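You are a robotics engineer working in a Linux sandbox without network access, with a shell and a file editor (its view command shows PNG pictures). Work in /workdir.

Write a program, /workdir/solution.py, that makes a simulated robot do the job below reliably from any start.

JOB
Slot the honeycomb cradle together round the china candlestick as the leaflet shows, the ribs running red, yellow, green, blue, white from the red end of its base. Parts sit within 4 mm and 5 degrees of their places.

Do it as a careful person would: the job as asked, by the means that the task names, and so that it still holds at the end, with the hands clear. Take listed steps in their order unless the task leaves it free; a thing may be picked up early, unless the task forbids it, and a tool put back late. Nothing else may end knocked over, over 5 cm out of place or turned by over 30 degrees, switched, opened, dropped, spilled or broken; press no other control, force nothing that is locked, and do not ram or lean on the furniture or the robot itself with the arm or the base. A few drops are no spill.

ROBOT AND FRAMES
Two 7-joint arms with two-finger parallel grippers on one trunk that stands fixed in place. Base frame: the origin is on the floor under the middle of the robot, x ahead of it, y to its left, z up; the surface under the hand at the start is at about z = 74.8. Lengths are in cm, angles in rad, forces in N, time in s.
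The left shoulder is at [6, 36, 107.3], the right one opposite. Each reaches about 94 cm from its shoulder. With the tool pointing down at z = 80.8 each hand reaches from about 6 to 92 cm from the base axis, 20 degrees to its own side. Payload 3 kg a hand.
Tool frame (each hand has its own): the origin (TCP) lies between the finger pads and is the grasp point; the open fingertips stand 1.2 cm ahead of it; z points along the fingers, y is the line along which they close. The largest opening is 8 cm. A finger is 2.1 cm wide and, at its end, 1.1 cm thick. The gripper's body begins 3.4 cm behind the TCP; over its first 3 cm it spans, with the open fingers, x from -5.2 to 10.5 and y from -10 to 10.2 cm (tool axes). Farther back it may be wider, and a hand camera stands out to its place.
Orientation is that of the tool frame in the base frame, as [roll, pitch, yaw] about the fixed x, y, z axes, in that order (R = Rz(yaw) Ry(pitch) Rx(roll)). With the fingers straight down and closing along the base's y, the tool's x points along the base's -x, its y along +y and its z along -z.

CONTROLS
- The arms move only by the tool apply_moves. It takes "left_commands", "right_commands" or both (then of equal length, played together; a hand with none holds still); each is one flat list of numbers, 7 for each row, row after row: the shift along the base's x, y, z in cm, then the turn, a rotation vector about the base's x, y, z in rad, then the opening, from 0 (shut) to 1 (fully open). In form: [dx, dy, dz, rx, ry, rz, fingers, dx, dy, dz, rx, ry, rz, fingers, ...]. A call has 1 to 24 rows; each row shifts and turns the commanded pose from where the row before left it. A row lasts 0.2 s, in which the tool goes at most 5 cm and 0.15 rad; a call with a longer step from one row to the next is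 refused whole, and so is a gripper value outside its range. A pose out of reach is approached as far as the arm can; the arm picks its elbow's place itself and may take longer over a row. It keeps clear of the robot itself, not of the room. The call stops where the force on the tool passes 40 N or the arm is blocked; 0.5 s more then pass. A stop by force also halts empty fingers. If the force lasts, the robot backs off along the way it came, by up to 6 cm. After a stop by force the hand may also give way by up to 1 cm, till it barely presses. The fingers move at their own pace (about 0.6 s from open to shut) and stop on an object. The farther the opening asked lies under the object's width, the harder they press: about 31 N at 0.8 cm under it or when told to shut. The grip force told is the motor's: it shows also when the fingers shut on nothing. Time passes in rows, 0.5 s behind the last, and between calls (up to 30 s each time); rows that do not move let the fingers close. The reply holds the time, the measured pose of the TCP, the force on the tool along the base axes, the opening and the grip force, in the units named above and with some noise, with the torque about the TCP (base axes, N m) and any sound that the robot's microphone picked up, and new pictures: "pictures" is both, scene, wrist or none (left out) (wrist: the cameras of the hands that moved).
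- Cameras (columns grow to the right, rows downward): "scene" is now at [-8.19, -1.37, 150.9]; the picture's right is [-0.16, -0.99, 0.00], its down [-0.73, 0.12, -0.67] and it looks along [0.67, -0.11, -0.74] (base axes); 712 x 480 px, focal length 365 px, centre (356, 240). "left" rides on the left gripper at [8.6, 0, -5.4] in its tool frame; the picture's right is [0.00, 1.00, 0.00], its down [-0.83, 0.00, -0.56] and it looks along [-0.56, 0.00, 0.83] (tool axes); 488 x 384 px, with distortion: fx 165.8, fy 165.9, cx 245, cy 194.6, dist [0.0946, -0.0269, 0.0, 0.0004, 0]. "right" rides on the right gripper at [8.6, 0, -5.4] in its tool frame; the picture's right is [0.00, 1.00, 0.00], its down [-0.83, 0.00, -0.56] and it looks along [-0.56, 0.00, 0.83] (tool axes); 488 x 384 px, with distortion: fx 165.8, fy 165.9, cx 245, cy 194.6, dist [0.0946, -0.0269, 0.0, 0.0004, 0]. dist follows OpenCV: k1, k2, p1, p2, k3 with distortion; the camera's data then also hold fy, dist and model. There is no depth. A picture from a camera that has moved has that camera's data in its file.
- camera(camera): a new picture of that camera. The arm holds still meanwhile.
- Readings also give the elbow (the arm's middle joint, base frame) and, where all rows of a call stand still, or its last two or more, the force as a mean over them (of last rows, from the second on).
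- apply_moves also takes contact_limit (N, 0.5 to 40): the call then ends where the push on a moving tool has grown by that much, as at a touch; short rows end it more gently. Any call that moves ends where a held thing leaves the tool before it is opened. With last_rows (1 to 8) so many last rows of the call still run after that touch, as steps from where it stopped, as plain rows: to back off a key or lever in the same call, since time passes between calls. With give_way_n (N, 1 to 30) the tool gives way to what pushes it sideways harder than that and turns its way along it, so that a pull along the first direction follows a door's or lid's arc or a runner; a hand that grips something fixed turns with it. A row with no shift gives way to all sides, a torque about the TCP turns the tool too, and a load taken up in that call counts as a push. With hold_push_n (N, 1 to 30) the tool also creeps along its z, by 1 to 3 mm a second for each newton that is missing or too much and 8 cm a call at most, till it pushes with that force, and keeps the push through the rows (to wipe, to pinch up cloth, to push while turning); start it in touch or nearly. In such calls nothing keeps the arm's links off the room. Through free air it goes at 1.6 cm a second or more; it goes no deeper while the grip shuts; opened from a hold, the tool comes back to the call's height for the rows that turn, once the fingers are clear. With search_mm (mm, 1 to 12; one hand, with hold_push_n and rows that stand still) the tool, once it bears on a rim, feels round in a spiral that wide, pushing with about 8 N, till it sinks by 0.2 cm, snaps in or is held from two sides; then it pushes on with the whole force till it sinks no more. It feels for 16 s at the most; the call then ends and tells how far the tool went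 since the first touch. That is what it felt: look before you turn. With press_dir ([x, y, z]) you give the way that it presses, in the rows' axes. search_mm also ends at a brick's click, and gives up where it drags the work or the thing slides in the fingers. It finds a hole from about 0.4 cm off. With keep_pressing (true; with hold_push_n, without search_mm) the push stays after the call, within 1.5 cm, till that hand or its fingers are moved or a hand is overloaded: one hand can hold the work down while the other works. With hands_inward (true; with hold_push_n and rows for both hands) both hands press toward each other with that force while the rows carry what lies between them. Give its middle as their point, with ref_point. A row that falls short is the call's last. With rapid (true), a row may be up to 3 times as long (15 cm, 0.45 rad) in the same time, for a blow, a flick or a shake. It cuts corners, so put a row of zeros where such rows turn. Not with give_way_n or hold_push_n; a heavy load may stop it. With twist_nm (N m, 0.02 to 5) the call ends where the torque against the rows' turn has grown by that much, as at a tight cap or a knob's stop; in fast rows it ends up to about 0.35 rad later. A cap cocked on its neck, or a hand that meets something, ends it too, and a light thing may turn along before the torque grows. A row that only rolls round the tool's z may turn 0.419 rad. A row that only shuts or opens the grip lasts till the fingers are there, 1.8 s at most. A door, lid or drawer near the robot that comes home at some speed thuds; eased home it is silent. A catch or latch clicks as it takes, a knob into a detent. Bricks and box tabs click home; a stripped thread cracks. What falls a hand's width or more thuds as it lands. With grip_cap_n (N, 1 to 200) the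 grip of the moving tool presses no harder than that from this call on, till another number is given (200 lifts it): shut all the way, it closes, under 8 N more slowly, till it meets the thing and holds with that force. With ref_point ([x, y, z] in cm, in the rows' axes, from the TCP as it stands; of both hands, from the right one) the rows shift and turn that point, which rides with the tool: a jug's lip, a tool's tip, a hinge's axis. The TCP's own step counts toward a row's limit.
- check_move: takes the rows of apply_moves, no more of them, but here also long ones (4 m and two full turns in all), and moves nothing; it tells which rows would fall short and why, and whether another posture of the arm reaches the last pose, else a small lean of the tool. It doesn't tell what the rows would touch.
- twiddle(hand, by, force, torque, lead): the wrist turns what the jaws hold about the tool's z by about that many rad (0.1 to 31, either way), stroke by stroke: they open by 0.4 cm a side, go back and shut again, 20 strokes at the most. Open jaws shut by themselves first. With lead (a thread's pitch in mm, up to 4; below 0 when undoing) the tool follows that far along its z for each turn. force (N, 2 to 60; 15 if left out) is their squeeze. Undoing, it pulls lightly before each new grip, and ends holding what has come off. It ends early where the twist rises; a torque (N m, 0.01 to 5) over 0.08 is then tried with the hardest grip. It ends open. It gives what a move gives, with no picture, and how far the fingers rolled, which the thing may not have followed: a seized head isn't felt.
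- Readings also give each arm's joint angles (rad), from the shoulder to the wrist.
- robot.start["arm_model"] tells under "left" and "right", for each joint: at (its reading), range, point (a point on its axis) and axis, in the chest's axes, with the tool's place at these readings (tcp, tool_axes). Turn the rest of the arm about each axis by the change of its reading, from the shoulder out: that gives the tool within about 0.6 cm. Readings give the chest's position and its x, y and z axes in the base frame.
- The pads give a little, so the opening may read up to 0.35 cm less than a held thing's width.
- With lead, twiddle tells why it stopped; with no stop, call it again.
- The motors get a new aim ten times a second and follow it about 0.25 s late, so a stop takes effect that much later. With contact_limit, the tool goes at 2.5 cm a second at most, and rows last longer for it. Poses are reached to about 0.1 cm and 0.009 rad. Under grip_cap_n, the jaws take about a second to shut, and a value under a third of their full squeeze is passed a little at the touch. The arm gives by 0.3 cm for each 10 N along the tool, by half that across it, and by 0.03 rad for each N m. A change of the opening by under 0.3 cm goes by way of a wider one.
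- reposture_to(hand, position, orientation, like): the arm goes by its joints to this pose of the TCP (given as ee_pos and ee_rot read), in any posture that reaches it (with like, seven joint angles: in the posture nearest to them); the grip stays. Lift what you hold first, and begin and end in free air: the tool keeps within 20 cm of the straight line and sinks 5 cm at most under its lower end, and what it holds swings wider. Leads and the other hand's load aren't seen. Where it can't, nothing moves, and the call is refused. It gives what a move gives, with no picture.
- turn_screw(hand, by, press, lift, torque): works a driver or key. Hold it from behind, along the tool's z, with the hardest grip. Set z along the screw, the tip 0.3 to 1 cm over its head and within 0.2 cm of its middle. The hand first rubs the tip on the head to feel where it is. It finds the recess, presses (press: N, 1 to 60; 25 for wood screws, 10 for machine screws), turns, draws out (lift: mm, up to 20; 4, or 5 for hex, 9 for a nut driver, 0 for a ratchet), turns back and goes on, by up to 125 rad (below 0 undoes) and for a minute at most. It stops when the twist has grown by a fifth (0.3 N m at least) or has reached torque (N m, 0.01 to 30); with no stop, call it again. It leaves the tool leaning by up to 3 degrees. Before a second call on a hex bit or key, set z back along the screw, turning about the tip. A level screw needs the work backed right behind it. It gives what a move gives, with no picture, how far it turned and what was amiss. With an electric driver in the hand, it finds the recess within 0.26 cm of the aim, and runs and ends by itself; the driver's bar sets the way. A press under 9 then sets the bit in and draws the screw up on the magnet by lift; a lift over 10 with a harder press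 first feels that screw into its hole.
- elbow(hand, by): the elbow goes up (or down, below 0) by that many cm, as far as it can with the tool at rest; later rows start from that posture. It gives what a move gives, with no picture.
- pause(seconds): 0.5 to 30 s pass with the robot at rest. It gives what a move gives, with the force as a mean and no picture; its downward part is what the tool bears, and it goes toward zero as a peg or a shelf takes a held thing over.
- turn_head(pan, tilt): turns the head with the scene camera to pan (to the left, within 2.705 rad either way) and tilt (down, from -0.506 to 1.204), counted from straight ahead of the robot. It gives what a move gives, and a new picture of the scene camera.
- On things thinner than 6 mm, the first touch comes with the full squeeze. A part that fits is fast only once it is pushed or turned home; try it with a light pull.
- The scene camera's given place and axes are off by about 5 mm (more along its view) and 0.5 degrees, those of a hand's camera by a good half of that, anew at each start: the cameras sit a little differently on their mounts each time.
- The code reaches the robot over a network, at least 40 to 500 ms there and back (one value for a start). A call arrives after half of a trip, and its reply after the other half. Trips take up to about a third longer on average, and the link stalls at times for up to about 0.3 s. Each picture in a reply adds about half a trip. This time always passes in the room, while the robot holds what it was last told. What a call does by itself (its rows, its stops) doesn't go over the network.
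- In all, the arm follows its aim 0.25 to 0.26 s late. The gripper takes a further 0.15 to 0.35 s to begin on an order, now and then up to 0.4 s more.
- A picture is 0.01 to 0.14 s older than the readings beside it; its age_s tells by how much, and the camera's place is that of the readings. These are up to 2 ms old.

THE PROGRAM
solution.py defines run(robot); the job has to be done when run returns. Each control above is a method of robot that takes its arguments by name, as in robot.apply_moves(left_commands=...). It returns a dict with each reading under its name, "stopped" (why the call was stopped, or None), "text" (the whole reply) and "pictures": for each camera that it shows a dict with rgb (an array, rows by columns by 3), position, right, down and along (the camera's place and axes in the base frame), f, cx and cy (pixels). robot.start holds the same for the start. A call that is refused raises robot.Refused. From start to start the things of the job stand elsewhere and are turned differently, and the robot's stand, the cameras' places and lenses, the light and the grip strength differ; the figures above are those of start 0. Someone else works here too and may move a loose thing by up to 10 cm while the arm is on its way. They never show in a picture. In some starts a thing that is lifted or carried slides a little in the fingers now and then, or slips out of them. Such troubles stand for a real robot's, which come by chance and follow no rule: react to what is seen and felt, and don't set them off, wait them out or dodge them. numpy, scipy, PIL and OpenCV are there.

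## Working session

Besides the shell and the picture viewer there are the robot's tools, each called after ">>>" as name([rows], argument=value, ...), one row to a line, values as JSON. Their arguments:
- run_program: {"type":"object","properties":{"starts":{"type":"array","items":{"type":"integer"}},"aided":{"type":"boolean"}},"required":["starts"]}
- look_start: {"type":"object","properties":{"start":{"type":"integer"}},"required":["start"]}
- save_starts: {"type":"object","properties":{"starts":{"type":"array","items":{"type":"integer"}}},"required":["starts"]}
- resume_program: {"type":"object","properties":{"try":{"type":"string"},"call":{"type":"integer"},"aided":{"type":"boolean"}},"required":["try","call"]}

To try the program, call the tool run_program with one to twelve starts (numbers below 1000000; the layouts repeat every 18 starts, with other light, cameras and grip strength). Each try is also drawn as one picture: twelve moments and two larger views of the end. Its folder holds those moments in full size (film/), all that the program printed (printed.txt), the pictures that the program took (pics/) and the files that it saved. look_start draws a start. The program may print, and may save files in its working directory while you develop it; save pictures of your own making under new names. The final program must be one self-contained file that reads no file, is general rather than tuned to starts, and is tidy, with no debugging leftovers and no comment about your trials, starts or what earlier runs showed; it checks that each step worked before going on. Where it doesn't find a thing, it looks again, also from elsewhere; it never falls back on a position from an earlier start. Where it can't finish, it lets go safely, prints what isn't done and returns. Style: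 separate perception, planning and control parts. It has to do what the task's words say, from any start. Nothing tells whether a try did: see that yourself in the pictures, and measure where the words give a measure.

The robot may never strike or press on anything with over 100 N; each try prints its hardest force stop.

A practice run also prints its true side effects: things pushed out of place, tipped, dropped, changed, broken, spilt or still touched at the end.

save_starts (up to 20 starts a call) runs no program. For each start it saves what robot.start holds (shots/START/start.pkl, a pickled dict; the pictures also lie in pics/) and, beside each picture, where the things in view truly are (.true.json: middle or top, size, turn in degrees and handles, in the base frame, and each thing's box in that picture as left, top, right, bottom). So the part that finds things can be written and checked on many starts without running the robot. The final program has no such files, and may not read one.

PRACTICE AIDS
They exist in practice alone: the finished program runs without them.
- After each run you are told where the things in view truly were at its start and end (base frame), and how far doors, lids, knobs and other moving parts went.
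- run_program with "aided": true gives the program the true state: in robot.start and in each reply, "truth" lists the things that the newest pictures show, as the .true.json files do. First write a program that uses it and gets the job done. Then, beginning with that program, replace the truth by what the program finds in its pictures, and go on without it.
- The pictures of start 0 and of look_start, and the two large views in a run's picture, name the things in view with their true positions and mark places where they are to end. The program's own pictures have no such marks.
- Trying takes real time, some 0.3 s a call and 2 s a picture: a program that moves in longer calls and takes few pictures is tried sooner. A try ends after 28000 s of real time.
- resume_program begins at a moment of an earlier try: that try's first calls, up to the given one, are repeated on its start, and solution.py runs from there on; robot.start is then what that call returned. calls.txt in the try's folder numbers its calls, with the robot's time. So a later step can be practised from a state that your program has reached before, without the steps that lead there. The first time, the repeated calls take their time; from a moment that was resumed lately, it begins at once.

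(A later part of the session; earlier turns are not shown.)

```bash
cd /workdir; cat dev/mk.sh dev/mkdev.sh dev/recorder.py dev/trace.py; grep -h -A1 -E "DROP" runs/016_start*/dev.txt | cut -c1-200
```

```text
#!/bin/sh
cd /workdir; for f in "$@"; do cat $f; echo; echo; done > solution.py; python3 -c "import solution"
#!/bin/sh
cd /workdir; dev/mk.sh src/a_head.py src/b_kit.py src/c_perception.py src/d_plan.py src/e_control.py src/f_job.py dev/recorder.py dev/inject.py dev/trace.py


# ---------------------------------------------------------------- development recorder
import pickle, sys
class Recorder:
    def __init__(s, robot):
        s.r = robot; s.Refused = robot.Refused; s.log = []; s.tag = ''; s.start = robot.start
        s.truth = robot.start.get('truth'); s.n = 0; s.known = []; s.keep('start', {}, robot.start); s.last = {}
    def keep(s, name, args, o):
        e = {k: v for k, v in o.items() if k != 'pictures'}
        e['pictures'] = {c: dict(p, rgb=cv2.imencode('.png', p['rgb'])[1]) for c, p in (o.get('pictures') or {}).items()}
        if o.get('truth') is not None: 
            s.truth = o['truth']; s.known = o['truth'] + [t for t in s.known if not any(u['name'] == t['name'] and np.linalg.norm(np.subtract(u['centre'], t['centre'])) < 1 for u in o['truth'])]
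        s.log.append(dict(call=name, args=args, tag=s.tag, reply=e))
    def __getattr__(s, name):
        def call(**args):
            s.n += 1
            try: o = getattr(s.r, name)(**args)
            except s.Refused as e:
                print('   REFUSED', name, e); raise
            s.keep(name, args, o)
            if name == 'apply_moves':
                h = 'left' if 'left_commands' in args else 'right'
                extra = [l for l in o['text'].split('\n') if not l.startswith(('left', 'right', 'time', 'chest', 'head'))]
                print(f"  #{s.n} {o['time_s']:.1f} {h[0]} {s.tag} n{len(args[h+'_commands'])//7}", o[h+'_ee_pos'], 'F', o.get(h+'_mean force', o[h+'_ft_force']), o[h+'_ft_torque'], 'w', o[h+'_grip_width'], o[h+'_gripper_force'], 'q', np.round(o[h+'_joint angles'], 1), ' '.join(extra)[:200])
            if name == 'reposture_to': print('   REPOSTURE', args['hand'], o[args['hand']+'_joint angles'])
            if name == 'check_move' and 'fall short' in o['text']: print('   check', o['text'][:160].replace('\n', ' '))
            return o
        return call
    def save(s):
        pickle.dump(s.log, open('log.pkl', 'wb'))
# ---------------------------------------------------------------- development trace
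import time as _time
DEBUG = type('Sink', (), {'append': lambda s, x: None})()
KIND={'wall':'wall','lower':'lower','upper':'upper','rail':'rail','candlestick':'stick','cradle base':'base'}
def kind_of(t):
    for k,v in KIND.items():
        if k in t['name']: return v,(t['name'].split('-')[0] if 'taped' in t['name'] else '')
def _report(rec, word, part, pose=None):
    pose = part.pose if pose is None else pose
    L=[t for t in rec.truth or [] if kind_of(t)==(part.kind,part.colour)]
    if pose is None or not L: return print('  ', word, part.name, 'no pose' if pose is None else pose[:3, 3])
    c=apply(pose,[0,0,BOARD[part.kind][1]/2 if part.kind in BOARD else 0]); t=min(L,key=lambda t:np.linalg.norm(t['centre']-c)); d=t['centre']-c
    print('  ',word,part.name,'true off',d,'yaw',t['yaw'],round(heading(pose[:3,0]),1),'tilt',t.get('tilt'),'!!!' if np.linalg.norm(d)>0.3 else '')
INJECT={}
exec(INJECTION)
_plain_run = run
def run(robot):
    np.set_printoptions(suppress=True,linewidth=200,precision=2,legacy='1.25')
    rec=Recorder(robot); out=sys.stdout; sys.stdout=open('dev.txt','w',buffering=1); notes=[]
    def wrap(name, after=None, tag=True):
        f=getattr(Job,name)
        def g(self,*a,**k):
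            old=rec.tag; rec.job=self
            if tag: rec.tag=name
            if name in('fit','search','correct','reseat'): print('=====',name,[x.name for x in a if isinstance(x,Part)])
            if name in('search','correct','reseat'): notes.append((name,[x.name for x in a if isinstance(x,Part)][0]))
            try: r=f(self,*a,**k)
            finally: rec.tag=old
            if after: after(self,r,*a)
            if name in('pick_up','deliver','confirm','lower') and not r: print('   FAILED',name); notes.append((name,[x.name for x in a if isinstance(x,Part)][0]))
            return r
        setattr(Job,name,g)
    def plan(s,p,part,goals,*a):
        if p is None: return print('   NO PLAN')
        h=p.hand; G=p.grasp
        print('   plan',h,'at',G[:3,3],'z',G[:3,2],'yaw',round(split_yaw(h,p.pick)[0]),round(split_yaw(h,p.place)[0]),'lean',np.degrees(p.source[:2,2]),np.degrees(p.goal[:2,2]),'cost',round(p.cost,1),'stretch',round(stretch(h,p.pick),1),round(stretch(h,p.place),1),'bend',round(bend(h,p.pick),2),round(bend(h,p.place),2))
    def surveyed(s,r):
        rec.truth=rec.known
        for p in [s.bench.base]+s.bench.parts: _report(rec,'survey',p)
        print('   mounts',[s.mounts[h][:3,3] for h in HANDS])
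    for n in('park','search','lower','correct','free_rails','let_go','look_closely','reseat'): wrap(n)
    wrap('locate_base',lambda s,r:_report(rec,'located',s.bench.base)); wrap('survey',surveyed); wrap('choose',plan,False); wrap('confirm',lambda s,r,part,g:_report(rec,'prepared',part)); wrap('pick_up'); wrap('deliver')
    wrap('fit',lambda s,r,part:_report(rec,'RESULT',part))
    cases=[]; plain_view=Job.view
    def view(self,hand):
        v=plain_view(self,hand); v.index=len(rec.log)-1; v.hand=hand; return v
    Job.view=view
    pp=lambda p:(p.kind,p.colour,p.pose.copy())
    vv=lambda vs:[(v.index,v.hand,v.camera.copy(),v.tool.copy()) for v in vs]
    G=globals(); f1,f2,f3=seat_error,support_near,remeasure
    def g1(part,views,others): cases.append(('seat',pp(part),vv(views),[pp(o) for o in others])); return f1(part,views,others)
    def g2(part,view,others): cases.append(('still',pp(part),vv([view]),[pp(o) for o in others])); return f2(part,view,others)
    def g3(part,views,others):
        if rec.tag=='confirm': cases.append(('settle',pp(part),vv(views),[pp(o) for o in others]))
        return f3(part,views,others)
    G.update(seat_error=g1,support_near=g2,remeasure=g3)
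    f4=Job.lower
    def g4(self,hand,part,plan):
        rec.tag='held'; v=self.view(hand); held=replace(part,pose=v.tool@inverse(plan.grasp)); rec.tag='deliver'
        cases.append(('held',pp(held),vv([v]),[pp(o) for o in self.bench.placed(part)])); _report(rec,'held',held)
        if part.name in INJECT and np.linalg.norm(plan.goal[:2,3]-self.bench.cradle[:2,3])<10:
            off,nudging=INJECT.pop(part.name); print('   INJECT',off,nudging); plan=replace(plan,goal=plan.goal@shift(*off)); old=TOUCH[part.kind]
            self.arms.align(hand,plan.hover(old.entry))
            if not nudging: TOUCH[part.kind]=replace(old,nudges=old.nudges[:1])
            try: return f4(self,hand,part,plan)
            finally: TOUCH[part.kind]=old
        return f4(self,hand,part,plan)
    Job.lower=g4
    try: _plain_run(rec)
    finally:
        rec.save(); pickle.dump(cases,open('cases.pkl','wb')); sys.stdout.close(); sys.stdout=out
        print(notes,[l[:200] for l in open('dev.txt') if l.startswith(('Stopped','The cradle'))],rec.n,'calls',round(_time.process_time()),'s cpu')
   DROP blue lower rib 20 of 28 [64.39  1.14 88.62]
  #221 385.6 l  n7 [58.24, -2.54, 101.45] F [-0.1, -0.2, 0.0] [-0.01, 0.02, -0.03] w 1.43 0.1 q [ 0.1  0.4  0.7  1.8 -0.9  1.1 -1.4] 
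--
   DROP yellow upper rib 9 of 19 [ 62.57 -17.04  88.47]
  #263 447.0 r  n7 [62.62, -17.03, 101.41] F [0.4, 0.3, 1.0] [-0.02, 0.06, 0.02] w 1.45 0.1 q [-0.3  0.3  0.7  2.  -0.2  1.   0.5] 
--
   DROP top rail 2 of 16 [74.27 21.38 89.95]
  #305 509.5 l  n7 [74.25, 21.41, 101.41] F [0.5, 0.4, -0.4] [0.0, 0.0, 0.0] w 1.44 0.0 q [-0.3  0.6  0.7  1.5 -0.4  1.2 -1.1] 
--
   DROP white lower rib 25 of 28 [68.33 -8.6  87.12]
  #281 532.2 l  n7 [61.23, -8.66, 99.29] F [-0.6, 0.6, -0.2] [0.0, -0.05, -0.01] w 1.4 0.0 q [-0.   0.6  0.9  1.7 -1.1  0.9 -1.7] 
--
   DROP green upper rib 10 of 15 [68.06 -2.38 88.38]
  #324 602.1 r  n7 [68.21, -2.37, 101.29] F [0.0, 0.2, 0.2] [0.03, 0.02, 0.02] w 1.42 0.0 q [-0.1  0.7  0.7  1.4 -0.5  1.2  0.7] 
--
   DROP top rail 10 of 16 [68.33  5.71 89.98]
  #366 674.6 l  n7 [68.33, 5.68, 101.27] F [-0.4, 0.2, -0.3] [-0.03, -0.01, -0.01] w 1.44 0.1 q [-0.3  0.7  1.   1.5 -0.6  1.3 -0.8] 
--
   DROP yellow lower rib 6 of 18 [57.4  24.63 91.29]
  #163 287.2 l  n7 [49.99, 24.58, 104.35] F [-0.1, -0.5, 1.1] [0.01, 0.0, 0.02] w 1.45 0.1 q [ 0.4 -0.4 -0.2  2.7 -0.5  0.4 -2.5] 
--
   DROP white upper rib 1 of 13 [ 56.5  -31.46  88.53]
  #205 346.7 r  n7 [56.55, -31.42, 101.44] F [1.3, 0.1, 0.7] [0.0, 0.0, 0.01] w 1.48 0.0 q [-0.1 -0.1  0.2  2.3  0.   0.9  0.1] 
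--
   DROP top rail 4 of 16 [66.68 21.12 90.05]
  #246 410.0 l  n7 [66.74, 21.22, 101.34] F [-0.4, -0.1, 1.0] [-0.03, -0.01, 0.0] w 1.44 0.0 q [-0.2  0.3  0.5  1.8 -0.2  1.  -1.2] 
--
   DROP blue upper rib 7 of 12 [ 57.98 -16.36  88.99]
  #377 689.9 r  n7 [50.92, -16.56, 101.33] F [0.3, -0.1, 0.6] [0.02, 0.03, 0.0] w 1.4 0.0 q [-0.  -0.1  0.4  2.3  0.1  0.9  0.3] 
--
   DROP top rail 11 of 17 [58.65 -4.55 90.52]
  #420 758.5 l  n7 [58.63, -2.18, 101.27] F [-0.4, -0.4, 0.7] [0.01, 0.02, 0.04] w 1.41 0.1 q [-0.4  0.9  1.3  1.7 -0.9  1.3 -0.4] 
--
   DROP blue upper rib 6 of 12 [ 67.72 -24.15  88.44]
  #366 670.7 r  n7 [67.91, -24.25, 101.41] F [-0.5, 0.3, 0.0] [0.04, -0.01, 0.02] w 1.45 0.0 q [-0.4  0.4  0.6  1.8 -0.2  1.   0.3] 
--
   DROP top rail 2 of 16 [79.59 11.27 89.97]
  #408 730.4 l  n7 [79.46, 14.07, 101.51] F [0.0, -0.2, -0.6] [0.01, 0.03, 0.0] w 1.45 0.0 q [-0.2  1.   0.9  1.  -0.7  1.4 -1. ] 
--
   DROP yellow lower rib 4 of 18 [61.74 19.94 91.44]
  #185 336.2 l  n7 [54.6, 19.86, 104.33] F [-0.2, -0.3, -0.1] [0.0, -0.03, -0.03] w 1.42 0.0 q [ 0.1 -0.2  0.2  2.6 -0.3  0.4 -2.5] 
--
   DROP white upper rib 3 of 13 [ 62.11 -35.5   88.42]
  #227 395.5 r  n7 [62.02, -35.56, 101.35] F [-0.6, -0.6, -1.1] [-0.03, 0.0, 0.01] w 1.44 0.1 q [-0.6  0.1  0.6  2.1 -0.1  0.9  0.1] 
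--
   DROP top rail 3 of 16 [73.04 13.88 90.05]
  #269 463.6 l  n7 [72.91, 13.85, 101.45] F [0.2, -0.3, -0.2] [-0.02, -0.02, 0.0] w 1.43 0.0 q [-0.2  0.7  0.8  1.4 -0.5  1.2 -1. ] 
--
   DROP blue lower rib 4 of 28 [55.32 30.49 88.34]
  #277 514.8 l  n7 [62.15, 27.7, 101.24] F [0.7, 0.0, 0.5] [0.02, -0.05, 0.02] w 1.44 0.1 q [ 0.   0.4  0.2  1.6 -0.1  1.6 -0.2] 
--
   DROP yellow upper rib 12 of 19 [58.13 -3.26 88.36]
  #319 584.5 r  n7 [58.08, -3.43, 101.11] F [-0.2, -0.7, 1.5] [0.0, 0.0, 0.0] w 1.44 0.0 q [-0.   0.3  0.6  1.9 -0.2  1.   0.7] 
--
   DROP top rail 25 of 30 [55.8   2.58 90.37]
  #363 666.4 l  n7 [55.99, 8.22, 101.45] F [0.6, -0.2, -0.4] [-0.03, 0.01, -0.02] w 1.42 0.1 q [-0.3  0.2  0.8  2.  -0.2  1.  -1. ] 
--
   DROP white lower rib 10 of 18 [67.43 -1.63 89.08]
  #248 472.0 l  n7 [60.42, -1.91, 101.43] F [-0.2, -0.6, 0.4] [0.04, -0.03, -0.01] w 1.41 0.1 q [ 0.1  0.3  0.5  2.  -0.8  0.6 -2. ] 
--
   DROP green upper rib 11 of 15 [68.53 -4.44 88.41]
  #290 539.6 r  n7 [68.45, -4.33, 101.22] F [-0.1, -1.1, 0.4] [-0.01, 0.01, -0.03] w 1.42 0.1 q [-0.2  0.7  0.8  1.5 -0.5  1.2  0.8] 
--
   DROP top rail 2 of 16 [79.27 21.63 89.97]
  #333 619.0 l  n7 [79.21, 21.35, 101.6] F [0.3, -0.5, 1.6] [0.01, 0.0, 0.01] w 1.4 0.0 q [-0.1  0.8  0.5  1.2 -0.3  1.3 -1.2] 
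--
   DROP blue lower rib 1 of 30 [56.55 22.49 88.46]
  #221 419.3 l  n7 [63.83, 22.3, 101.48] F [-1.1, -0.3, 0.2] [0.0, -0.01, -0.01] w 1.43 0.0 q [-0.1  0.5  0.4  1.5 -0.   1.6  0.3] 
--
   DROP yellow upper rib 7 of 19 [ 57.71 -27.57  88.4 ]
  #263 485.1 r  n7 [57.5, -27.72, 101.3] F [0.9, -0.5, 0.1] [-0.03, 0.03, 0.01] w 1.42 0.0 q [ 0.1 -0.   0.1  2.2  0.   0.9  0.2] 
--
   DROP top rail 1 of 16 [69.   16.49 87.48]
  #306 564.6 l  n7 [69.23, 16.57, 98.67] F [0.4, 0.6, -0.5] [-0.03, 0.01, 0.02] w 1.44 0.1 q [-0.6  0.8  1.2  1.7 -0.8  1.2 -0.8] 
--
   DROP white lower rib 8 of 28 [60.66 23.43 89.17]
  #279 568.0 l  n7 [64.99, 17.51, 101.31] F [0.0, 0.1, 0.3] [0.0, 0.01, 0.02] w 1.4 0.0 q [ 0.   0.6  0.5  1.4 -0.5  1.7 -0.4] 
--
   DROP green upper rib 1 of 15 [ 61.49 -27.94  88.41]
  #321 637.6 r  n7 [61.45, -28.08, 101.38] F [0.0, -0.1, 0.2] [0.03, -0.03, -0.01] w 1.42 0.0 q [-0.7  0.2  0.9  2.1 -0.1  1.   0.2] 
--
   DROP red upper rib 5 of 17 [ 67.03 -23.28  88.27]
  #332 593.8 r  n7 [67.05, -23.26, 101.22] F [-0.8, -0.1, -0.3] [-0.03, -0.02, -0.02] w 1.44 0.1 q [-0.4  0.4  0.7  1.8 -0.3  1.   0.4] 
--
   DROP top rail 15 of 16 [65.58 -9.53 88.1 ]
  #374 663.6 l  n7 [65.56, -9.41, 99.3] F [-0.1, 1.0, -0.6] [0.0, 0.0, -0.03] w 1.42 0.0 q [ 0.4  0.8  0.4  1.2 -0.3  1.3 -0.8] 
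--
   DROP green lower rib 2 of 28 [57.2  10.41 89.13]
  #191 341.2 r  n7 [49.99, 11.39, 101.31] F [0.8, -0.1, -0.1] [0.02, -0.01, 0.01] w 1.39 0.2 q [ 0.3  0.3  0.7  1.9 -0.9  0.9 -1.6] 
--
   DROP red upper rib 12 of 17 [58.09 -3.22 88.5 ]
  #236 411.4 r  n7 [58.22, -3.35, 101.4] F [0.5, -0.5, 0.3] [0.01, -0.02, 0.05] w 1.46 0.1 q [ 0.   0.3  0.6  1.9 -0.2  1.   0.7] 
--
   DROP top rail 6 of 17 [66.37  6.96 90.04]
  #279 485.8 l  n7 [66.33, 6.97, 101.31] F [0.2, 0.3, -0.1] [0.0, 0.0, 0.05] w 1.39 0.0 q [-0.1  0.5  0.6  1.6 -0.3  1.1 -0.9] 
```

```bash
cd /workdir; cp dev/inject.py dev/inject_drops.py; echo "INJECTION=''" > dev/inject.py
cat > dev/mkclean.sh <<'EOF'
#!/bin/sh
cd /workdir
python3 - <<'P'
parts=[]
for n in "a_head b_kit c_perception d_plan e_control f_job".split():
    lines=[l for l in open(f'src/{n}.py').read().split('\n') if 'DEBUG' not in l]
    parts.append('\n'.join(lines).strip('\n'))
open('solution.py','w').write('\n\n\n'.join(parts)+'\n')
P
python3 -c "import solution"; wc -l solution.py; awk 'length>120{print FILENAME": "FNR": "length}' solution.py
EOF
chmod +x dev/mkclean.sh; dev/mkclean.sh; grep -n -i -E "debug|pickle|open\(|truth" solution.py; python3 -m pyflakes solution.py 2>&1 | head
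```

```text
1646 solution.py
solution.py: 128: 121
solution.py: 392: 121
solution.py: 802: 127
solution.py: 1273: 121
python3.13: No module named pyflakes
```

>>> run_program(starts=[81,82,83,84,85,86,87,88,89,90,91,92])

```text
start 81: the program ran to its end; ended at 1021 s after 539 calls; force stops 0; side effects: none; picture: runs/017_start81/film.png
truly, at the start (base frame, cm): slotted side wall middle [85.5, 16.5, 79.4], turned -90.0 degrees; slotted top rail middle [79.3, 16.5, 76.6], turned -90.0 degrees; slotted side wall middle [88.6, 16.5, 79.4], turned -90.0 degrees; slotted top rail middle [82.4, 16.5, 76.6], turned -90.0 degrees; red-taped lower rib middle [66.5, 15.7, 77.3], turned 0.0 degrees; yellow-taped lower rib middle [66.5, 25.6, 77.3], turned 0.0 degrees; green-taped lower rib middle [66.5, 12.4, 77.3], turned 0.0 degrees; blue-taped lower rib middle [66.5, 22.3, 77.3], turned 0.0 degrees; white-taped lower rib middle [66.5, 19.0, 77.3], turned 0.0 degrees; red-taped upper rib middle [66.5, -34.7, 77.4], turned 0.0 degrees; yellow-taped upper rib middle [66.5, -44.6, 77.4], turned 0.0 degrees; green-taped upper rib middle [66.5, -38.0, 77.4], turned 0.0 degrees; blue-taped upper rib middle [66.5, -31.4, 77.4], turned 0.0 degrees; white-taped upper rib middle [66.5, -41.3, 77.4], turned 0.0 degrees; china candlestick middle [81.5, -36.7, 78.3], turned -9.0 degrees; cradle base middle [68.3, -9.5, 76.3], turned -90.0 degrees
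truly, at the end (base frame, cm): slotted side wall middle [63.4, -9.4, 80.9], turned -90.0 degrees; slotted top rail middle [65.6, -9.4, 86.1], turned -90.0 degrees; slotted side wall middle [73.4, -9.4, 80.9], turned -90.0 degrees; slotted top rail middle [71.2, -9.4, 86.1], turned -90.0 degrees; red-taped lower rib middle [68.4, -0.4, 78.8], turned 0.0 degrees; yellow-taped lower rib middle [68.4, -4.9, 78.8], turned 0.0 degrees; green-taped lower rib middle [68.4, -9.4, 78.8], turned 0.0 degrees; blue-taped lower rib middle [68.4, -13.9, 78.8], turned 0.0 degrees; white-taped lower rib middle [68.4, -18.4, 78.8], turned 0.0 degrees; red-taped upper rib middle [68.4, -0.4, 83.9], turned 0.0 degrees; yellow-taped upper rib middle [68.4, -4.9, 83.9], turned 0.0 degrees; green-taped upper rib middle [68.4, -9.4, 83.9], turned 0.0 degrees; blue-taped upper rib middle [68.4, -13.9, 83.9], turned 0.0 degrees; white-taped upper rib middle [68.4, -18.4, 83.9], turned 0.0 degrees; china candlestick middle [68.4, -9.6, 81.2], turned -12.0 degrees
The cradle stands round the candlestick.

start 82: the program ran to its end; ended at 1098 s after 573 calls; force stops 0; side effects: none; picture: runs/017_start82/film.png
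truly, at the start (base frame, cm): slotted side wall middle [80.5, 26.5, 79.4], turned -90.0 degrees; slotted top rail middle [74.3, 26.5, 76.6], turned -90.0 degrees; slotted side wall middle [83.6, 26.5, 79.4], turned -90.0 degrees; slotted top rail middle [77.4, 26.5, 76.6], turned -90.0 degrees; red-taped lower rib middle [61.5, 25.7, 77.3], turned 0.0 degrees; yellow-taped lower rib middle [61.5, 35.6, 77.3], turned 0.0 degrees; green-taped lower rib middle [61.5, 22.4, 77.3], turned 0.0 degrees; blue-taped lower rib middle [61.5, 32.3, 77.3], turned 0.0 degrees; white-taped lower rib middle [61.5, 29.0, 77.3], turned 0.0 degrees; red-taped upper rib middle [61.5, -24.7, 77.4], turned 0.0 degrees; yellow-taped upper rib middle [61.5, -34.6, 77.4], turned 0.0 degrees; green-taped upper rib middle [61.5, -28.0, 77.4], turned 0.0 degrees; blue-taped upper rib middle [61.5, -21.4, 77.4], turned 0.0 degrees; white-taped upper rib middle [61.5, -31.3, 77.4], turned 0.0 degrees; china candlestick middle [76.5, -26.7, 78.3], turned -9.0 degrees; cradle base middle [63.3, 0.5, 76.3], turned -90.0 degrees
truly, at the end (base frame, cm): slotted side wall middle [58.4, 0.6, 80.9], turned -90.0 degrees; slotted top rail middle [60.6, 0.6, 86.1], turned -90.0 degrees; slotted side wall middle [68.4, 0.6, 80.9], turned -90.0 degrees; slotted top rail middle [66.2, 0.6, 86.1], turned -90.0 degrees; red-taped lower rib middle [63.4, 9.6, 78.8], turned -180.0 degrees; yellow-taped lower rib middle [63.4, 5.1, 78.8], turned 0.0 degrees; green-taped lower rib middle [63.4, 0.6, 78.8], turned 0.0 degrees; blue-taped lower rib middle [63.4, -3.9, 78.8], turned -180.0 degrees; white-taped lower rib middle [63.4, -8.4, 78.8], turned 180.0 degrees; red-taped upper rib middle [63.4,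 9.6, 83.9], turned 0.0 degrees; yellow-taped upper rib middle [63.4, 5.1, 83.9], turned 0.0 degrees; green-taped upper rib middle [63.4, 0.6, 83.9], turned 0.0 degrees; blue-taped upper rib middle [63.4, -3.9, 83.9], turned 0.0 degrees; white-taped upper rib middle [63.4, -8.4, 83.9], turned 0.0 degrees; china candlestick middle [63.4, 0.4, 81.2], turned -178.0 degrees
The cradle stands round the candlestick.

start 83: the program ran to its end; ended at 1140 s after 616 calls; force stops 0; side effects: none; picture: runs/017_start83/film.png
truly, at the start (base frame, cm): slotted side wall middle [60.5, 26.5, 79.4], turned -90.0 degrees; slotted top rail middle [54.3, 26.5, 76.6], turned -90.0 degrees; slotted side wall middle [63.6, 26.5, 79.4], turned -90.0 degrees; slotted top rail middle [77.9, 22.5, 75.8], turned 91.0 degrees; red-taped lower rib middle [41.5, 25.7, 77.3], turned 0.0 degrees; yellow-taped lower rib middle [41.5, 35.6, 77.3], turned 0.0 degrees; green-taped lower rib middle [41.5, 22.4, 77.3], turned 0.0 degrees; blue-taped lower rib middle [41.5, 32.3, 77.3], turned 0.0 degrees; white-taped lower rib middle [41.5, 29.0, 77.3], turned 0.0 degrees; red-taped upper rib middle [41.5, -24.7, 77.4], turned 0.0 degrees; yellow-taped upper rib middle [41.5, -34.6, 77.4], turned 0.0 degrees; green-taped upper rib middle [41.5, -28.0, 77.4], turned 0.0 degrees; blue-taped upper rib middle [41.5, -21.4, 77.4], turned 0.0 degrees; white-taped upper rib middle [41.5, -31.3, 77.4], turned 0.0 degrees; china candlestick middle [56.5, -26.7, 78.3], turned -9.0 degrees; leaflet middle [75.4, -16.7, 87.3], turned -84.0 degrees
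truly, at the end (base frame, cm): slotted side wall middle [38.4, 0.6, 80.9], turned -90.0 degrees; slotted top rail middle [40.5, 0.6, 86.1], turned -90.0 degrees; slotted side wall middle [48.4, 0.6, 80.9], turned -90.0 degrees; slotted top rail middle [46.1, 0.7, 86.1], turned 90.0 degrees; red-taped lower rib middle [43.3, 9.6, 78.8], turned 0.0 degrees; yellow-taped lower rib middle [43.4, 5.1, 78.8], turned 0.0 degrees; green-taped lower rib middle [43.4, 0.6, 78.8], turned 0.0 degrees; blue-taped lower rib middle [43.3, -3.9, 78.8], turned 0.0 degrees; white-taped lower rib middle [43.4, -8.4, 78.8], turned 0.0 degrees; red-taped upper rib middle [43.3, 9.6, 83.9], turned 0.0 degrees; yellow-taped upper rib middle [43.3, 5.1, 83.9], turned 0.0 degrees; green-taped upper rib middle [43.3, 0.6, 83.9], turned 0.0 degrees; blue-taped upper rib middle [43.3, -3.9, 83.9], turned 0.0 degrees; white-taped upper rib middle [43.3, -8.4, 83.9], turned 0.0 degrees; china candlestick middle [43.3, 0.4, 81.2], turned -2.0 degrees
The cradle stands round the candlestick.

start 84: the program ran to its end; ended at 583 s after 282 calls; force stops 0; side effects: none; picture: runs/017_start84/film.png
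truly, at the start (base frame, cm): slotted side wall middle [85.5, 16.5, 79.4], turned -90.0 degrees; slotted top rail middle [79.3, 16.5, 76.6], turned -90.0 degrees; slotted side wall middle [88.6, 16.5, 79.4], turned -90.0 degrees; slotted top rail middle [82.4, 16.5, 76.6], turned -90.0 degrees; red-taped lower rib middle [66.5, 15.7, 77.3], turned 0.0 degrees; yellow-taped lower rib middle [66.5, 25.6, 77.3], turned 0.0 degrees; green-taped lower rib middle [66.5, 12.4, 77.3], turned 0.0 degrees; blue-taped lower rib middle [66.5, 22.3, 77.3], turned 0.0 degrees; white-taped lower rib middle [66.5, 19.0, 77.3], turned 0.0 degrees; red-taped upper rib middle [66.5, -34.7, 77.4], turned 0.0 degrees; yellow-taped upper rib middle [66.5, -44.6, 77.4], turned 0.0 degrees; green-taped upper rib middle [66.5, -38.0, 77.4], turned 0.0 degrees; blue-taped upper rib middle [66.5, -31.4, 77.4], turned 0.0 degrees; white-taped upper rib middle [66.5, -41.3, 77.4], turned 0.0 degrees; china candlestick middle [81.5, -36.7, 78.3], turned -9.0 degrees; cradle base middle [68.3, -9.5, 76.3], turned -90.0 degrees
truly, at the end (base frame, cm): slotted side wall middle [63.4, -9.4, 80.9], turned -90.0 degrees; slotted top rail middle [79.3, 16.5, 76.6], turned -90.0 degrees; slotted side wall middle [76.3, -8.8, 77.5], turned -81.0 degrees; slotted top rail middle [82.6, 16.5, 76.6], turned -90.0 degrees; red-taped lower rib middle [66.5, 15.7, 77.3], turned 0.0 degrees; yellow-taped lower rib middle [66.5, 25.6, 77.3], turned 0.0 degrees; green-taped lower rib middle [66.5, 12.4, 77.3], turned 0.0 degrees; blue-taped lower rib middle [66.5, 22.3, 77.3], turned 0.0 degrees; white-taped lower rib middle [66.5, 19.0, 77.3], turned 0.0 degrees; red-taped upper rib middle [66.5,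 -34.7, 77.4], turned 0.0 degrees; yellow-taped upper rib middle [66.5, -44.6, 77.4], turned 0.0 degrees; green-taped upper rib middle [66.5, -38.0, 77.4], turned 0.0 degrees; blue-taped upper rib middle [66.5, -31.4, 77.4], turned 0.0 degrees; white-taped upper rib middle [66.5, -41.3, 77.4], turned 0.0 degrees; china candlestick middle [81.5, -36.7, 78.3], turned -9.0 degrees
Stopped: the side wall is not to be seen standing on the bench.  Not in place: side wall, red lower rib, yellow lower rib, green lower rib, blue lower rib, white lower rib, candlestick, red upper rib, yellow upper rib, green upper rib, blue upper rib, white upper rib, top rail, top rail

start 85: the program ran to its end; ended at 1137 s after 631 calls; force stops 0; side effects: none; picture: runs/017_start85/film.png
truly, at the start (base frame, cm): slotted side wall middle [75.5, 16.5, 79.4], turned -90.0 degrees; slotted top rail middle [69.3, 16.5, 76.6], turned -90.0 degrees; slotted side wall middle [78.6, 16.5, 79.4], turned -90.0 degrees; slotted top rail middle [72.4, 16.5, 76.6], turned -90.0 degrees; red-taped lower rib middle [56.5, 15.7, 77.3], turned 0.0 degrees; yellow-taped lower rib middle [56.5, 25.6, 77.3], turned 0.0 degrees; green-taped lower rib middle [56.5, 12.4, 77.3], turned 0.0 degrees; blue-taped lower rib middle [56.5, 22.3, 77.3], turned 0.0 degrees; white-taped lower rib middle [56.5, 19.0, 77.3], turned 0.0 degrees; red-taped upper rib middle [56.5, -34.7, 77.4], turned 0.0 degrees; yellow-taped upper rib middle [56.5, -44.6, 77.4], turned 0.0 degrees; green-taped upper rib middle [56.5, -38.0, 77.4], turned 0.0 degrees; blue-taped upper rib middle [56.5, -31.4, 77.4], turned 0.0 degrees; white-taped upper rib middle [56.5, -41.3, 77.4], turned 0.0 degrees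; china candlestick middle [71.5, -36.7, 78.3], turned -9.0 degrees; cradle base middle [58.3, -9.5, 76.3], turned -90.0 degrees
truly, at the end (base frame, cm): slotted side wall middle [53.3, -9.4, 80.9], turned -90.0 degrees; slotted top rail middle [55.6, -9.4, 86.1], turned -90.0 degrees; slotted side wall middle [63.3, -9.4, 80.9], turned -90.0 degrees; slotted top rail middle [61.1, -9.3, 86.1], turned -90.0 degrees; red-taped lower rib middle [58.3, -0.4, 78.8], turned 0.0 degrees; yellow-taped lower rib middle [58.4, -4.9, 78.8], turned 0.0 degrees; green-taped lower rib middle [58.3, -9.4, 78.8], turned 180.0 degrees; blue-taped lower rib middle [58.3, -13.9, 78.8], turned 180.0 degrees; white-taped lower rib middle [58.3, -18.4, 78.8], turned 180.0 degrees; red-taped upper rib middle [58.3, -0.4, 83.9], turned 0.0 degrees; yellow-taped upper rib middle [58.3, -4.9, 83.9], turned 0.0 degrees; green-taped upper rib middle [58.4, -9.4, 83.9], turned 0.0 degrees; blue-taped upper rib middle [58.3, -13.9, 83.9], turned 0.0 degrees; white-taped upper rib middle [58.4, -18.4, 83.9], turned 0.0 degrees; china candlestick middle [58.3, -9.6, 81.2], turned -3.0 degrees
The cradle stands round the candlestick.

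start 86: the program ran to its end; ended at 1009 s after 550 calls; force stops 0; side effects: none; picture: runs/017_start86/film.png
truly, at the start (base frame, cm): slotted side wall middle [80.5, 11.5, 79.4], turned -90.0 degrees; slotted top rail middle [74.3, 11.5, 76.6], turned -90.0 degrees; slotted side wall middle [83.6, 11.5, 79.4], turned -90.0 degrees; slotted top rail middle [77.4, 11.5, 76.6], turned -90.0 degrees; red-taped lower rib middle [61.5, 10.7, 77.3], turned 0.0 degrees; yellow-taped lower rib middle [61.5, 20.6, 77.3], turned 0.0 degrees; green-taped lower rib middle [61.5, 7.4, 77.3], turned 0.0 degrees; blue-taped lower rib middle [61.5, 17.3, 77.3], turned 0.0 degrees; white-taped lower rib middle [61.5, 14.0, 77.3], turned 0.0 degrees; red-taped upper rib middle [61.5, -39.7, 77.4], turned 0.0 degrees; yellow-taped upper rib middle [61.5, -49.6, 77.4], turned 0.0 degrees; green-taped upper rib middle [61.5, -43.0, 77.4], turned 0.0 degrees; blue-taped upper rib middle [61.5, -36.4, 77.4], turned 0.0 degrees; white-taped upper rib middle [61.5, -46.3, 77.4], turned 0.0 degrees; china candlestick middle [76.5, -41.7, 78.3], turned -9.0 degrees; cradle base middle [63.3, -14.5, 76.3], turned -90.0 degrees
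truly, at the end (base frame, cm): slotted side wall middle [58.3, -14.4, 80.9], turned -90.0 degrees; slotted top rail middle [60.6, -14.4, 86.1], turned -90.0 degrees; slotted side wall middle [68.3, -14.4, 80.9], turned -90.0 degrees; slotted top rail middle [66.1, -14.4, 86.1], turned -90.0 degrees; red-taped lower rib middle [63.3, -5.4, 78.8], turned 0.0 degrees; yellow-taped lower rib middle [63.4, -9.9, 78.8], turned 0.0 degrees; green-taped lower rib middle [63.3, -14.4, 78.8], turned 0.0 degrees; blue-taped lower rib middle [63.4, -19.0, 78.8], turned -180.0 degrees; white-taped lower rib middle [63.4, -23.4, 78.8], turned -180.0 degrees; red-taped upper rib middle [63.4, -5.4, 83.9], turned 0.0 degrees; yellow-taped upper rib middle [63.4, -10.0, 83.9], turned 0.0 degrees; green-taped upper rib middle [63.4, -14.4, 83.9], turned 0.0 degrees; blue-taped upper rib middle [63.3, -18.9, 83.9], turned 0.0 degrees; white-taped upper rib middle [63.3, -23.4, 83.9], turned 0.0 degrees; china candlestick middle [63.3, -14.6, 81.2], turned -177.0 degrees
The cradle stands round the candlestick.

start 87: the program ran to its end; ended at 982 s after 536 calls; force stops 0; side effects: none; picture: runs/017_start87/film.png
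truly, at the start (base frame, cm): slotted side wall middle [80.5, 21.5, 79.4], turned -90.0 degrees; slotted top rail middle [74.3, 21.5, 76.6], turned -90.0 degrees; slotted side wall middle [83.6, 21.5, 79.4], turned -90.0 degrees; slotted top rail middle [77.4, 21.5, 76.6], turned -90.0 degrees; red-taped lower rib middle [61.5, 20.7, 77.3], turned 0.0 degrees; yellow-taped lower rib middle [61.5, 30.6, 77.3], turned 0.0 degrees; green-taped lower rib middle [61.5, 17.4, 77.3], turned 0.0 degrees; blue-taped lower rib middle [61.5, 27.3, 77.3], turned 0.0 degrees; white-taped lower rib middle [61.5, 24.0, 77.3], turned 0.0 degrees; red-taped upper rib middle [61.5, -29.7, 77.4], turned 0.0 degrees; yellow-taped upper rib middle [61.5, -39.6, 77.4], turned 0.0 degrees; green-taped upper rib middle [61.5, -33.0, 77.4], turned 0.0 degrees; blue-taped upper rib middle [61.5, -26.4, 77.4], turned 0.0 degrees; white-taped upper rib middle [61.5, -36.3, 77.4], turned 0.0 degrees; china candlestick middle [76.5, -31.7, 78.3], turned -9.0 degrees; cradle base middle [63.3, -4.5, 76.3], turned -90.0 degrees
truly, at the end (base frame, cm): slotted side wall middle [58.3, -4.4, 80.9], turned -90.0 degrees; slotted top rail middle [60.6, -4.5, 86.1], turned -90.0 degrees; slotted side wall middle [68.3, -4.4, 80.9], turned -90.0 degrees; slotted top rail middle [66.2, -4.5, 86.1], turned -90.0 degrees; red-taped lower rib middle [63.3, 4.6, 78.8], turned 0.0 degrees; yellow-taped lower rib middle [63.4, 0.1, 78.8], turned 0.0 degrees; green-taped lower rib middle [63.4, -4.4, 78.8], turned 0.0 degrees; blue-taped lower rib middle [63.4, -8.9, 78.8], turned 180.0 degrees; white-taped lower rib middle [63.4, -13.4, 78.8], turned -180.0 degrees; red-taped upper rib middle [63.4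, 4.6, 83.9], turned 0.0 degrees; yellow-taped upper rib middle [63.4, 0.1, 83.9], turned 0.0 degrees; green-taped upper rib middle [63.4, -4.4, 83.9], turned 0.0 degrees; blue-taped upper rib middle [63.4, -8.9, 83.9], turned 0.0 degrees; white-taped upper rib middle [63.4, -13.4, 83.9], turned 0.0 degrees; china candlestick middle [63.4, -4.6, 81.2], turned -166.0 degrees
The cradle stands round the candlestick.

start 88: the program ran to its end; ended at 974 s after 539 calls; force stops 0; side effects: none; picture: runs/017_start88/film.png
truly, at the start (base frame, cm): slotted side wall middle [85.6, 26.5, 79.4], turned -90.0 degrees; slotted top rail middle [79.4, 26.5, 76.6], turned -90.0 degrees; slotted side wall middle [88.7, 26.5, 79.4], turned -90.0 degrees; slotted top rail middle [82.5, 26.5, 76.6], turned -90.0 degrees; red-taped lower rib middle [66.5, 25.7, 77.3], turned 0.0 degrees; yellow-taped lower rib middle [66.5, 35.6, 77.3], turned 0.0 degrees; green-taped lower rib middle [66.5, 22.4, 77.3], turned 0.0 degrees; blue-taped lower rib middle [66.5, 32.3, 77.3], turned 0.0 degrees; white-taped lower rib middle [66.5, 29.0, 77.3], turned 0.0 degrees; red-taped upper rib middle [66.5, -24.7, 77.4], turned 0.0 degrees; yellow-taped upper rib middle [66.5, -34.6, 77.4], turned 0.0 degrees; green-taped upper rib middle [66.5, -28.0, 77.4], turned 0.0 degrees; blue-taped upper rib middle [66.5, -21.4, 77.4], turned 0.0 degrees; white-taped upper rib middle [66.5, -31.3, 77.4], turned 0.0 degrees; china candlestick middle [81.5, -26.7, 78.3], turned -9.0 degrees; cradle base middle [68.3, 0.5, 76.3], turned -90.0 degrees
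truly, at the end (base frame, cm): slotted side wall middle [63.4, 0.5, 80.9], turned -90.0 degrees; slotted top rail middle [65.6, 0.5, 86.1], turned -90.0 degrees; slotted side wall middle [73.4, 0.5, 80.9], turned -90.0 degrees; slotted top rail middle [71.2, 0.5, 86.1], turned -90.0 degrees; red-taped lower rib middle [68.4, 9.5, 78.8], turned 0.0 degrees; yellow-taped lower rib middle [68.4, 5.0, 78.8], turned 0.0 degrees; green-taped lower rib middle [68.4, 0.5, 78.8], turned 0.0 degrees; blue-taped lower rib middle [68.4, -4.0, 78.8], turned 180.0 degrees; white-taped lower rib middle [68.4, -8.5, 78.8], turned 180.0 degrees; red-taped upper rib middle [68.5, 9.5, 83.9], turned 0.0 degrees; yellow-taped upper rib middle [68.4, 5.0, 83.9], turned 0.0 degrees; green-taped upper rib middle [68.4, 0.5, 83.9], turned 0.0 degrees; blue-taped upper rib middle [68.4, -4.0, 83.9], turned 0.0 degrees; white-taped upper rib middle [68.4, -8.5, 83.9], turned 0.0 degrees; china candlestick middle [68.4, 0.3, 81.2], turned -179.0 degrees
The cradle stands round the candlestick.

start 89: the program ran to its end; ended at 1038 s after 528 calls; force stops 0; side effects: none; picture: runs/017_start89/film.png
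truly, at the start (base frame, cm): slotted side wall middle [75.5, 26.5, 79.4], turned -90.0 degrees; slotted top rail middle [69.3, 26.5, 76.6], turned -90.0 degrees; slotted side wall middle [78.6, 26.5, 79.4], turned -90.0 degrees; slotted top rail middle [72.4, 26.5, 76.6], turned -90.0 degrees; red-taped lower rib middle [56.5, 25.7, 77.3], turned 0.0 degrees; yellow-taped lower rib middle [56.5, 35.6, 77.3], turned 0.0 degrees; green-taped lower rib middle [56.5, 22.4, 77.3], turned 0.0 degrees; blue-taped lower rib middle [56.5, 32.3, 77.3], turned 0.0 degrees; white-taped lower rib middle [56.5, 29.0, 77.3], turned 0.0 degrees; red-taped upper rib middle [56.5, -24.7, 77.4], turned 0.0 degrees; yellow-taped upper rib middle [56.5, -34.6, 77.4], turned 0.0 degrees; green-taped upper rib middle [56.5, -28.0, 77.4], turned 0.0 degrees; blue-taped upper rib middle [56.5, -21.4, 77.4], turned 0.0 degrees; white-taped upper rib middle [56.5, -31.3, 77.4], turned 0.0 degrees; china candlestick middle [71.5, -26.7, 78.3], turned -9.0 degrees; cradle base middle [58.3, 0.5, 76.3], turned -90.0 degrees
truly, at the end (base frame, cm): slotted side wall middle [53.3, 0.6, 80.9], turned -90.0 degrees; slotted top rail middle [55.5, 0.6, 86.1], turned -90.0 degrees; slotted side wall middle [63.3, 0.5, 80.9], turned -90.0 degrees; slotted top rail middle [61.1, 0.5, 86.1], turned -90.0 degrees; red-taped lower rib middle [58.3, 9.5, 78.8], turned 0.0 degrees; yellow-taped lower rib middle [58.3, 5.0, 78.8], turned 0.0 degrees; green-taped lower rib middle [58.3, 0.5, 78.8], turned 0.0 degrees; blue-taped lower rib middle [58.3, -4.0, 78.8], turned 180.0 degrees; white-taped lower rib middle [58.3, -8.5, 78.8], turned 180.0 degrees; red-taped upper rib middle [58.3, 9.6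, 83.9], turned 0.0 degrees; yellow-taped upper rib middle [58.3, 5.1, 83.9], turned 0.0 degrees; green-taped upper rib middle [58.3, 0.6, 83.9], turned 0.0 degrees; blue-taped upper rib middle [58.3, -3.9, 83.9], turned 0.0 degrees; white-taped upper rib middle [58.3, -8.4, 83.9], turned 0.0 degrees; china candlestick middle [58.3, 0.3, 81.2], turned -176.0 degrees
The cradle stands round the candlestick.

start 90: the program ran to its end; ended at 1003 s after 542 calls; force stops 0; side effects: none; picture: runs/017_start90/film.png
truly, at the start (base frame, cm): slotted side wall middle [75.5, 16.5, 79.4], turned -90.0 degrees; slotted top rail middle [89.9, 11.2, 75.8], turned 107.0 degrees; slotted side wall middle [78.6, 16.5, 79.4], turned -90.0 degrees; slotted top rail middle [72.4, 16.5, 76.6], turned -90.0 degrees; red-taped lower rib middle [56.5, 15.7, 77.3], turned 0.0 degrees; yellow-taped lower rib middle [56.5, 25.6, 77.3], turned 0.0 degrees; green-taped lower rib middle [56.5, 12.4, 77.3], turned 0.0 degrees; blue-taped lower rib middle [56.5, 22.3, 77.3], turned 0.0 degrees; white-taped lower rib middle [56.5, 19.0, 77.3], turned 0.0 degrees; red-taped upper rib middle [56.5, -34.7, 77.4], turned 0.0 degrees; yellow-taped upper rib middle [56.5, -44.6, 77.4], turned 0.0 degrees; green-taped upper rib middle [56.5, -38.0, 77.4], turned 0.0 degrees; blue-taped upper rib middle [56.5, -31.4, 77.4], turned 0.0 degrees; white-taped upper rib middle [56.5, -41.3, 77.4], turned 0.0 degrees; china candlestick middle [71.5, -36.7, 78.3], turned -9.0 degrees; cradle base middle [58.3, -9.5, 76.3], turned -90.0 degrees
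truly, at the end (base frame, cm): slotted side wall middle [53.4, -9.4, 80.9], turned -90.0 degrees; slotted top rail middle [61.2, -9.4, 86.1], turned 90.0 degrees; slotted side wall middle [63.4, -9.4, 80.9], turned -90.0 degrees; slotted top rail middle [55.6, -9.4, 86.1], turned -90.0 degrees; red-taped lower rib middle [58.4, -0.4, 78.8], turned 0.0 degrees; yellow-taped lower rib middle [58.4, -4.9, 78.8], turned 0.0 degrees; green-taped lower rib middle [58.4, -9.4, 78.8], turned -180.0 degrees; blue-taped lower rib middle [58.4, -13.9, 78.8], turned -180.0 degrees; white-taped lower rib middle [58.4, -18.4, 78.8], turned -180.0 degrees; red-taped upper rib middle [58.3, -0.4, 83.9], turned 0.0 degrees; yellow-taped upper rib middle [58.3, -4.9, 83.9], turned 0.0 degrees; green-taped upper rib middle [58.3, -9.4, 83.9], turned 0.0 degrees; blue-taped upper rib middle [58.4, -13.9, 83.9], turned 0.0 degrees; white-taped upper rib middle [58.4, -18.4, 83.9], turned 0.0 degrees; china candlestick middle [58.4, -9.6, 81.2], turned -3.0 degrees
The cradle stands round the candlestick.

start 91: the program ran to its end; ended at 966 s after 529 calls; force stops 0; side effects: none; picture: runs/017_start91/film.png
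truly, at the start (base frame, cm): slotted side wall middle [85.6, 11.5, 79.4], turned -90.0 degrees; slotted top rail middle [79.4, 11.5, 76.6], turned -90.0 degrees; slotted side wall middle [88.7, 11.5, 79.4], turned -90.0 degrees; slotted top rail middle [82.5, 11.5, 76.6], turned -90.0 degrees; red-taped lower rib middle [66.5, 10.7, 77.3], turned 0.0 degrees; yellow-taped lower rib middle [66.5, 20.6, 77.3], turned 0.0 degrees; green-taped lower rib middle [66.5, 7.4, 77.3], turned 0.0 degrees; blue-taped lower rib middle [66.5, 17.3, 77.3], turned 0.0 degrees; white-taped lower rib middle [66.5, 14.0, 77.3], turned 0.0 degrees; red-taped upper rib middle [66.5, -39.7, 77.4], turned 0.0 degrees; yellow-taped upper rib middle [66.5, -49.6, 77.4], turned 0.0 degrees; green-taped upper rib middle [66.5, -43.0, 77.4], turned 0.0 degrees; blue-taped upper rib middle [66.5, -36.4, 77.4], turned 0.0 degrees; white-taped upper rib middle [66.5, -46.3, 77.4], turned 0.0 degrees; china candlestick middle [81.5, -41.7, 78.3], turned -9.0 degrees; cradle base middle [68.3, -14.5, 76.3], turned -90.0 degrees
truly, at the end (base frame, cm): slotted side wall middle [63.4, -14.4, 80.9], turned -90.0 degrees; slotted top rail middle [65.6, -14.3, 86.1], turned -90.0 degrees; slotted side wall middle [73.4, -14.4, 80.9], turned -90.0 degrees; slotted top rail middle [71.2, -14.3, 86.1], turned -90.0 degrees; red-taped lower rib middle [68.4, -5.4, 78.8], turned 0.0 degrees; yellow-taped lower rib middle [68.4, -9.9, 78.8], turned 0.0 degrees; green-taped lower rib middle [68.4, -14.4, 78.8], turned 0.0 degrees; blue-taped lower rib middle [68.4, -18.9, 78.8], turned 0.0 degrees; white-taped lower rib middle [68.4, -23.4, 78.8], turned 0.0 degrees; red-taped upper rib middle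 [68.4, -5.4, 83.9], turned 0.0 degrees; yellow-taped upper rib middle [68.4, -9.9, 83.9], turned 0.0 degrees; green-taped upper rib middle [68.4, -14.4, 83.9], turned 0.0 degrees; blue-taped upper rib middle [68.4, -18.9, 83.9], turned 0.0 degrees; white-taped upper rib middle [68.4, -23.4, 83.9], turned 0.0 degrees; china candlestick middle [68.4, -14.6, 81.2], turned -3.0 degrees
The cradle stands round the candlestick.

start 92: the program ran to its end; ended at 1156 s after 545 calls; force stops 0; side effects: none; picture: runs/017_start92/film.png
truly, at the start (base frame, cm): slotted side wall middle [80.6, 16.5, 79.4], turned -90.0 degrees; slotted top rail middle [74.4, 16.5, 76.6], turned -90.0 degrees; slotted side wall middle [83.7, 16.5, 79.4], turned -90.0 degrees; slotted top rail middle [77.5, 16.5, 76.6], turned -90.0 degrees; red-taped lower rib middle [61.5, 15.7, 77.3], turned 0.0 degrees; yellow-taped lower rib middle [61.5, 25.6, 77.3], turned 0.0 degrees; green-taped lower rib middle [61.5, 12.4, 77.3], turned 0.0 degrees; blue-taped lower rib middle [61.5, 22.3, 77.3], turned 0.0 degrees; white-taped lower rib middle [61.5, 19.0, 77.3], turned 0.0 degrees; red-taped upper rib middle [61.5, -34.7, 77.4], turned 0.0 degrees; yellow-taped upper rib middle [61.5, -44.6, 77.4], turned 0.0 degrees; green-taped upper rib middle [61.5, -38.0, 77.4], turned 0.0 degrees; blue-taped upper rib middle [61.5, -31.4, 77.4], turned 0.0 degrees; white-taped upper rib middle [61.5, -41.3, 77.4], turned 0.0 degrees; china candlestick middle [76.5, -36.7, 78.3], turned -9.0 degrees; cradle base middle [63.3, -9.5, 76.3], turned -90.0 degrees
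truly, at the end (base frame, cm): slotted side wall middle [58.4, -9.4, 80.9], turned -90.0 degrees; slotted top rail middle [60.6, -9.4, 86.1], turned -90.0 degrees; slotted side wall middle [68.4, -9.4, 80.9], turned -90.0 degrees; slotted top rail middle [66.2, -9.4, 86.1], turned -90.0 degrees; red-taped lower rib middle [63.4, -0.4, 78.8], turned 0.0 degrees; yellow-taped lower rib middle [63.4, -5.0, 78.8], turned 0.0 degrees; green-taped lower rib middle [63.4, -9.5, 78.8], turned 0.0 degrees; blue-taped lower rib middle [63.4, -14.0, 78.8], turned 180.0 degrees; white-taped lower rib middle [63.4, -18.4, 78.8], turned 180.0 degrees; red-taped upper rib middle [63.4, -0.4, 83.9], turned 0.0 degrees; yellow-taped upper rib middle [63.4, -4.9, 83.9], turned 0.0 degrees; green-taped upper rib middle [63.4, -9.4, 83.9], turned 0.0 degrees; blue-taped upper rib middle [63.4, -13.9, 83.9], turned 0.0 degrees; white-taped upper rib middle [63.4, -18.4, 83.9], turned 0.0 degrees; china candlestick middle [63.4, -9.6, 81.2], turned -177.0 degrees
The cradle stands round the candlestick.
```

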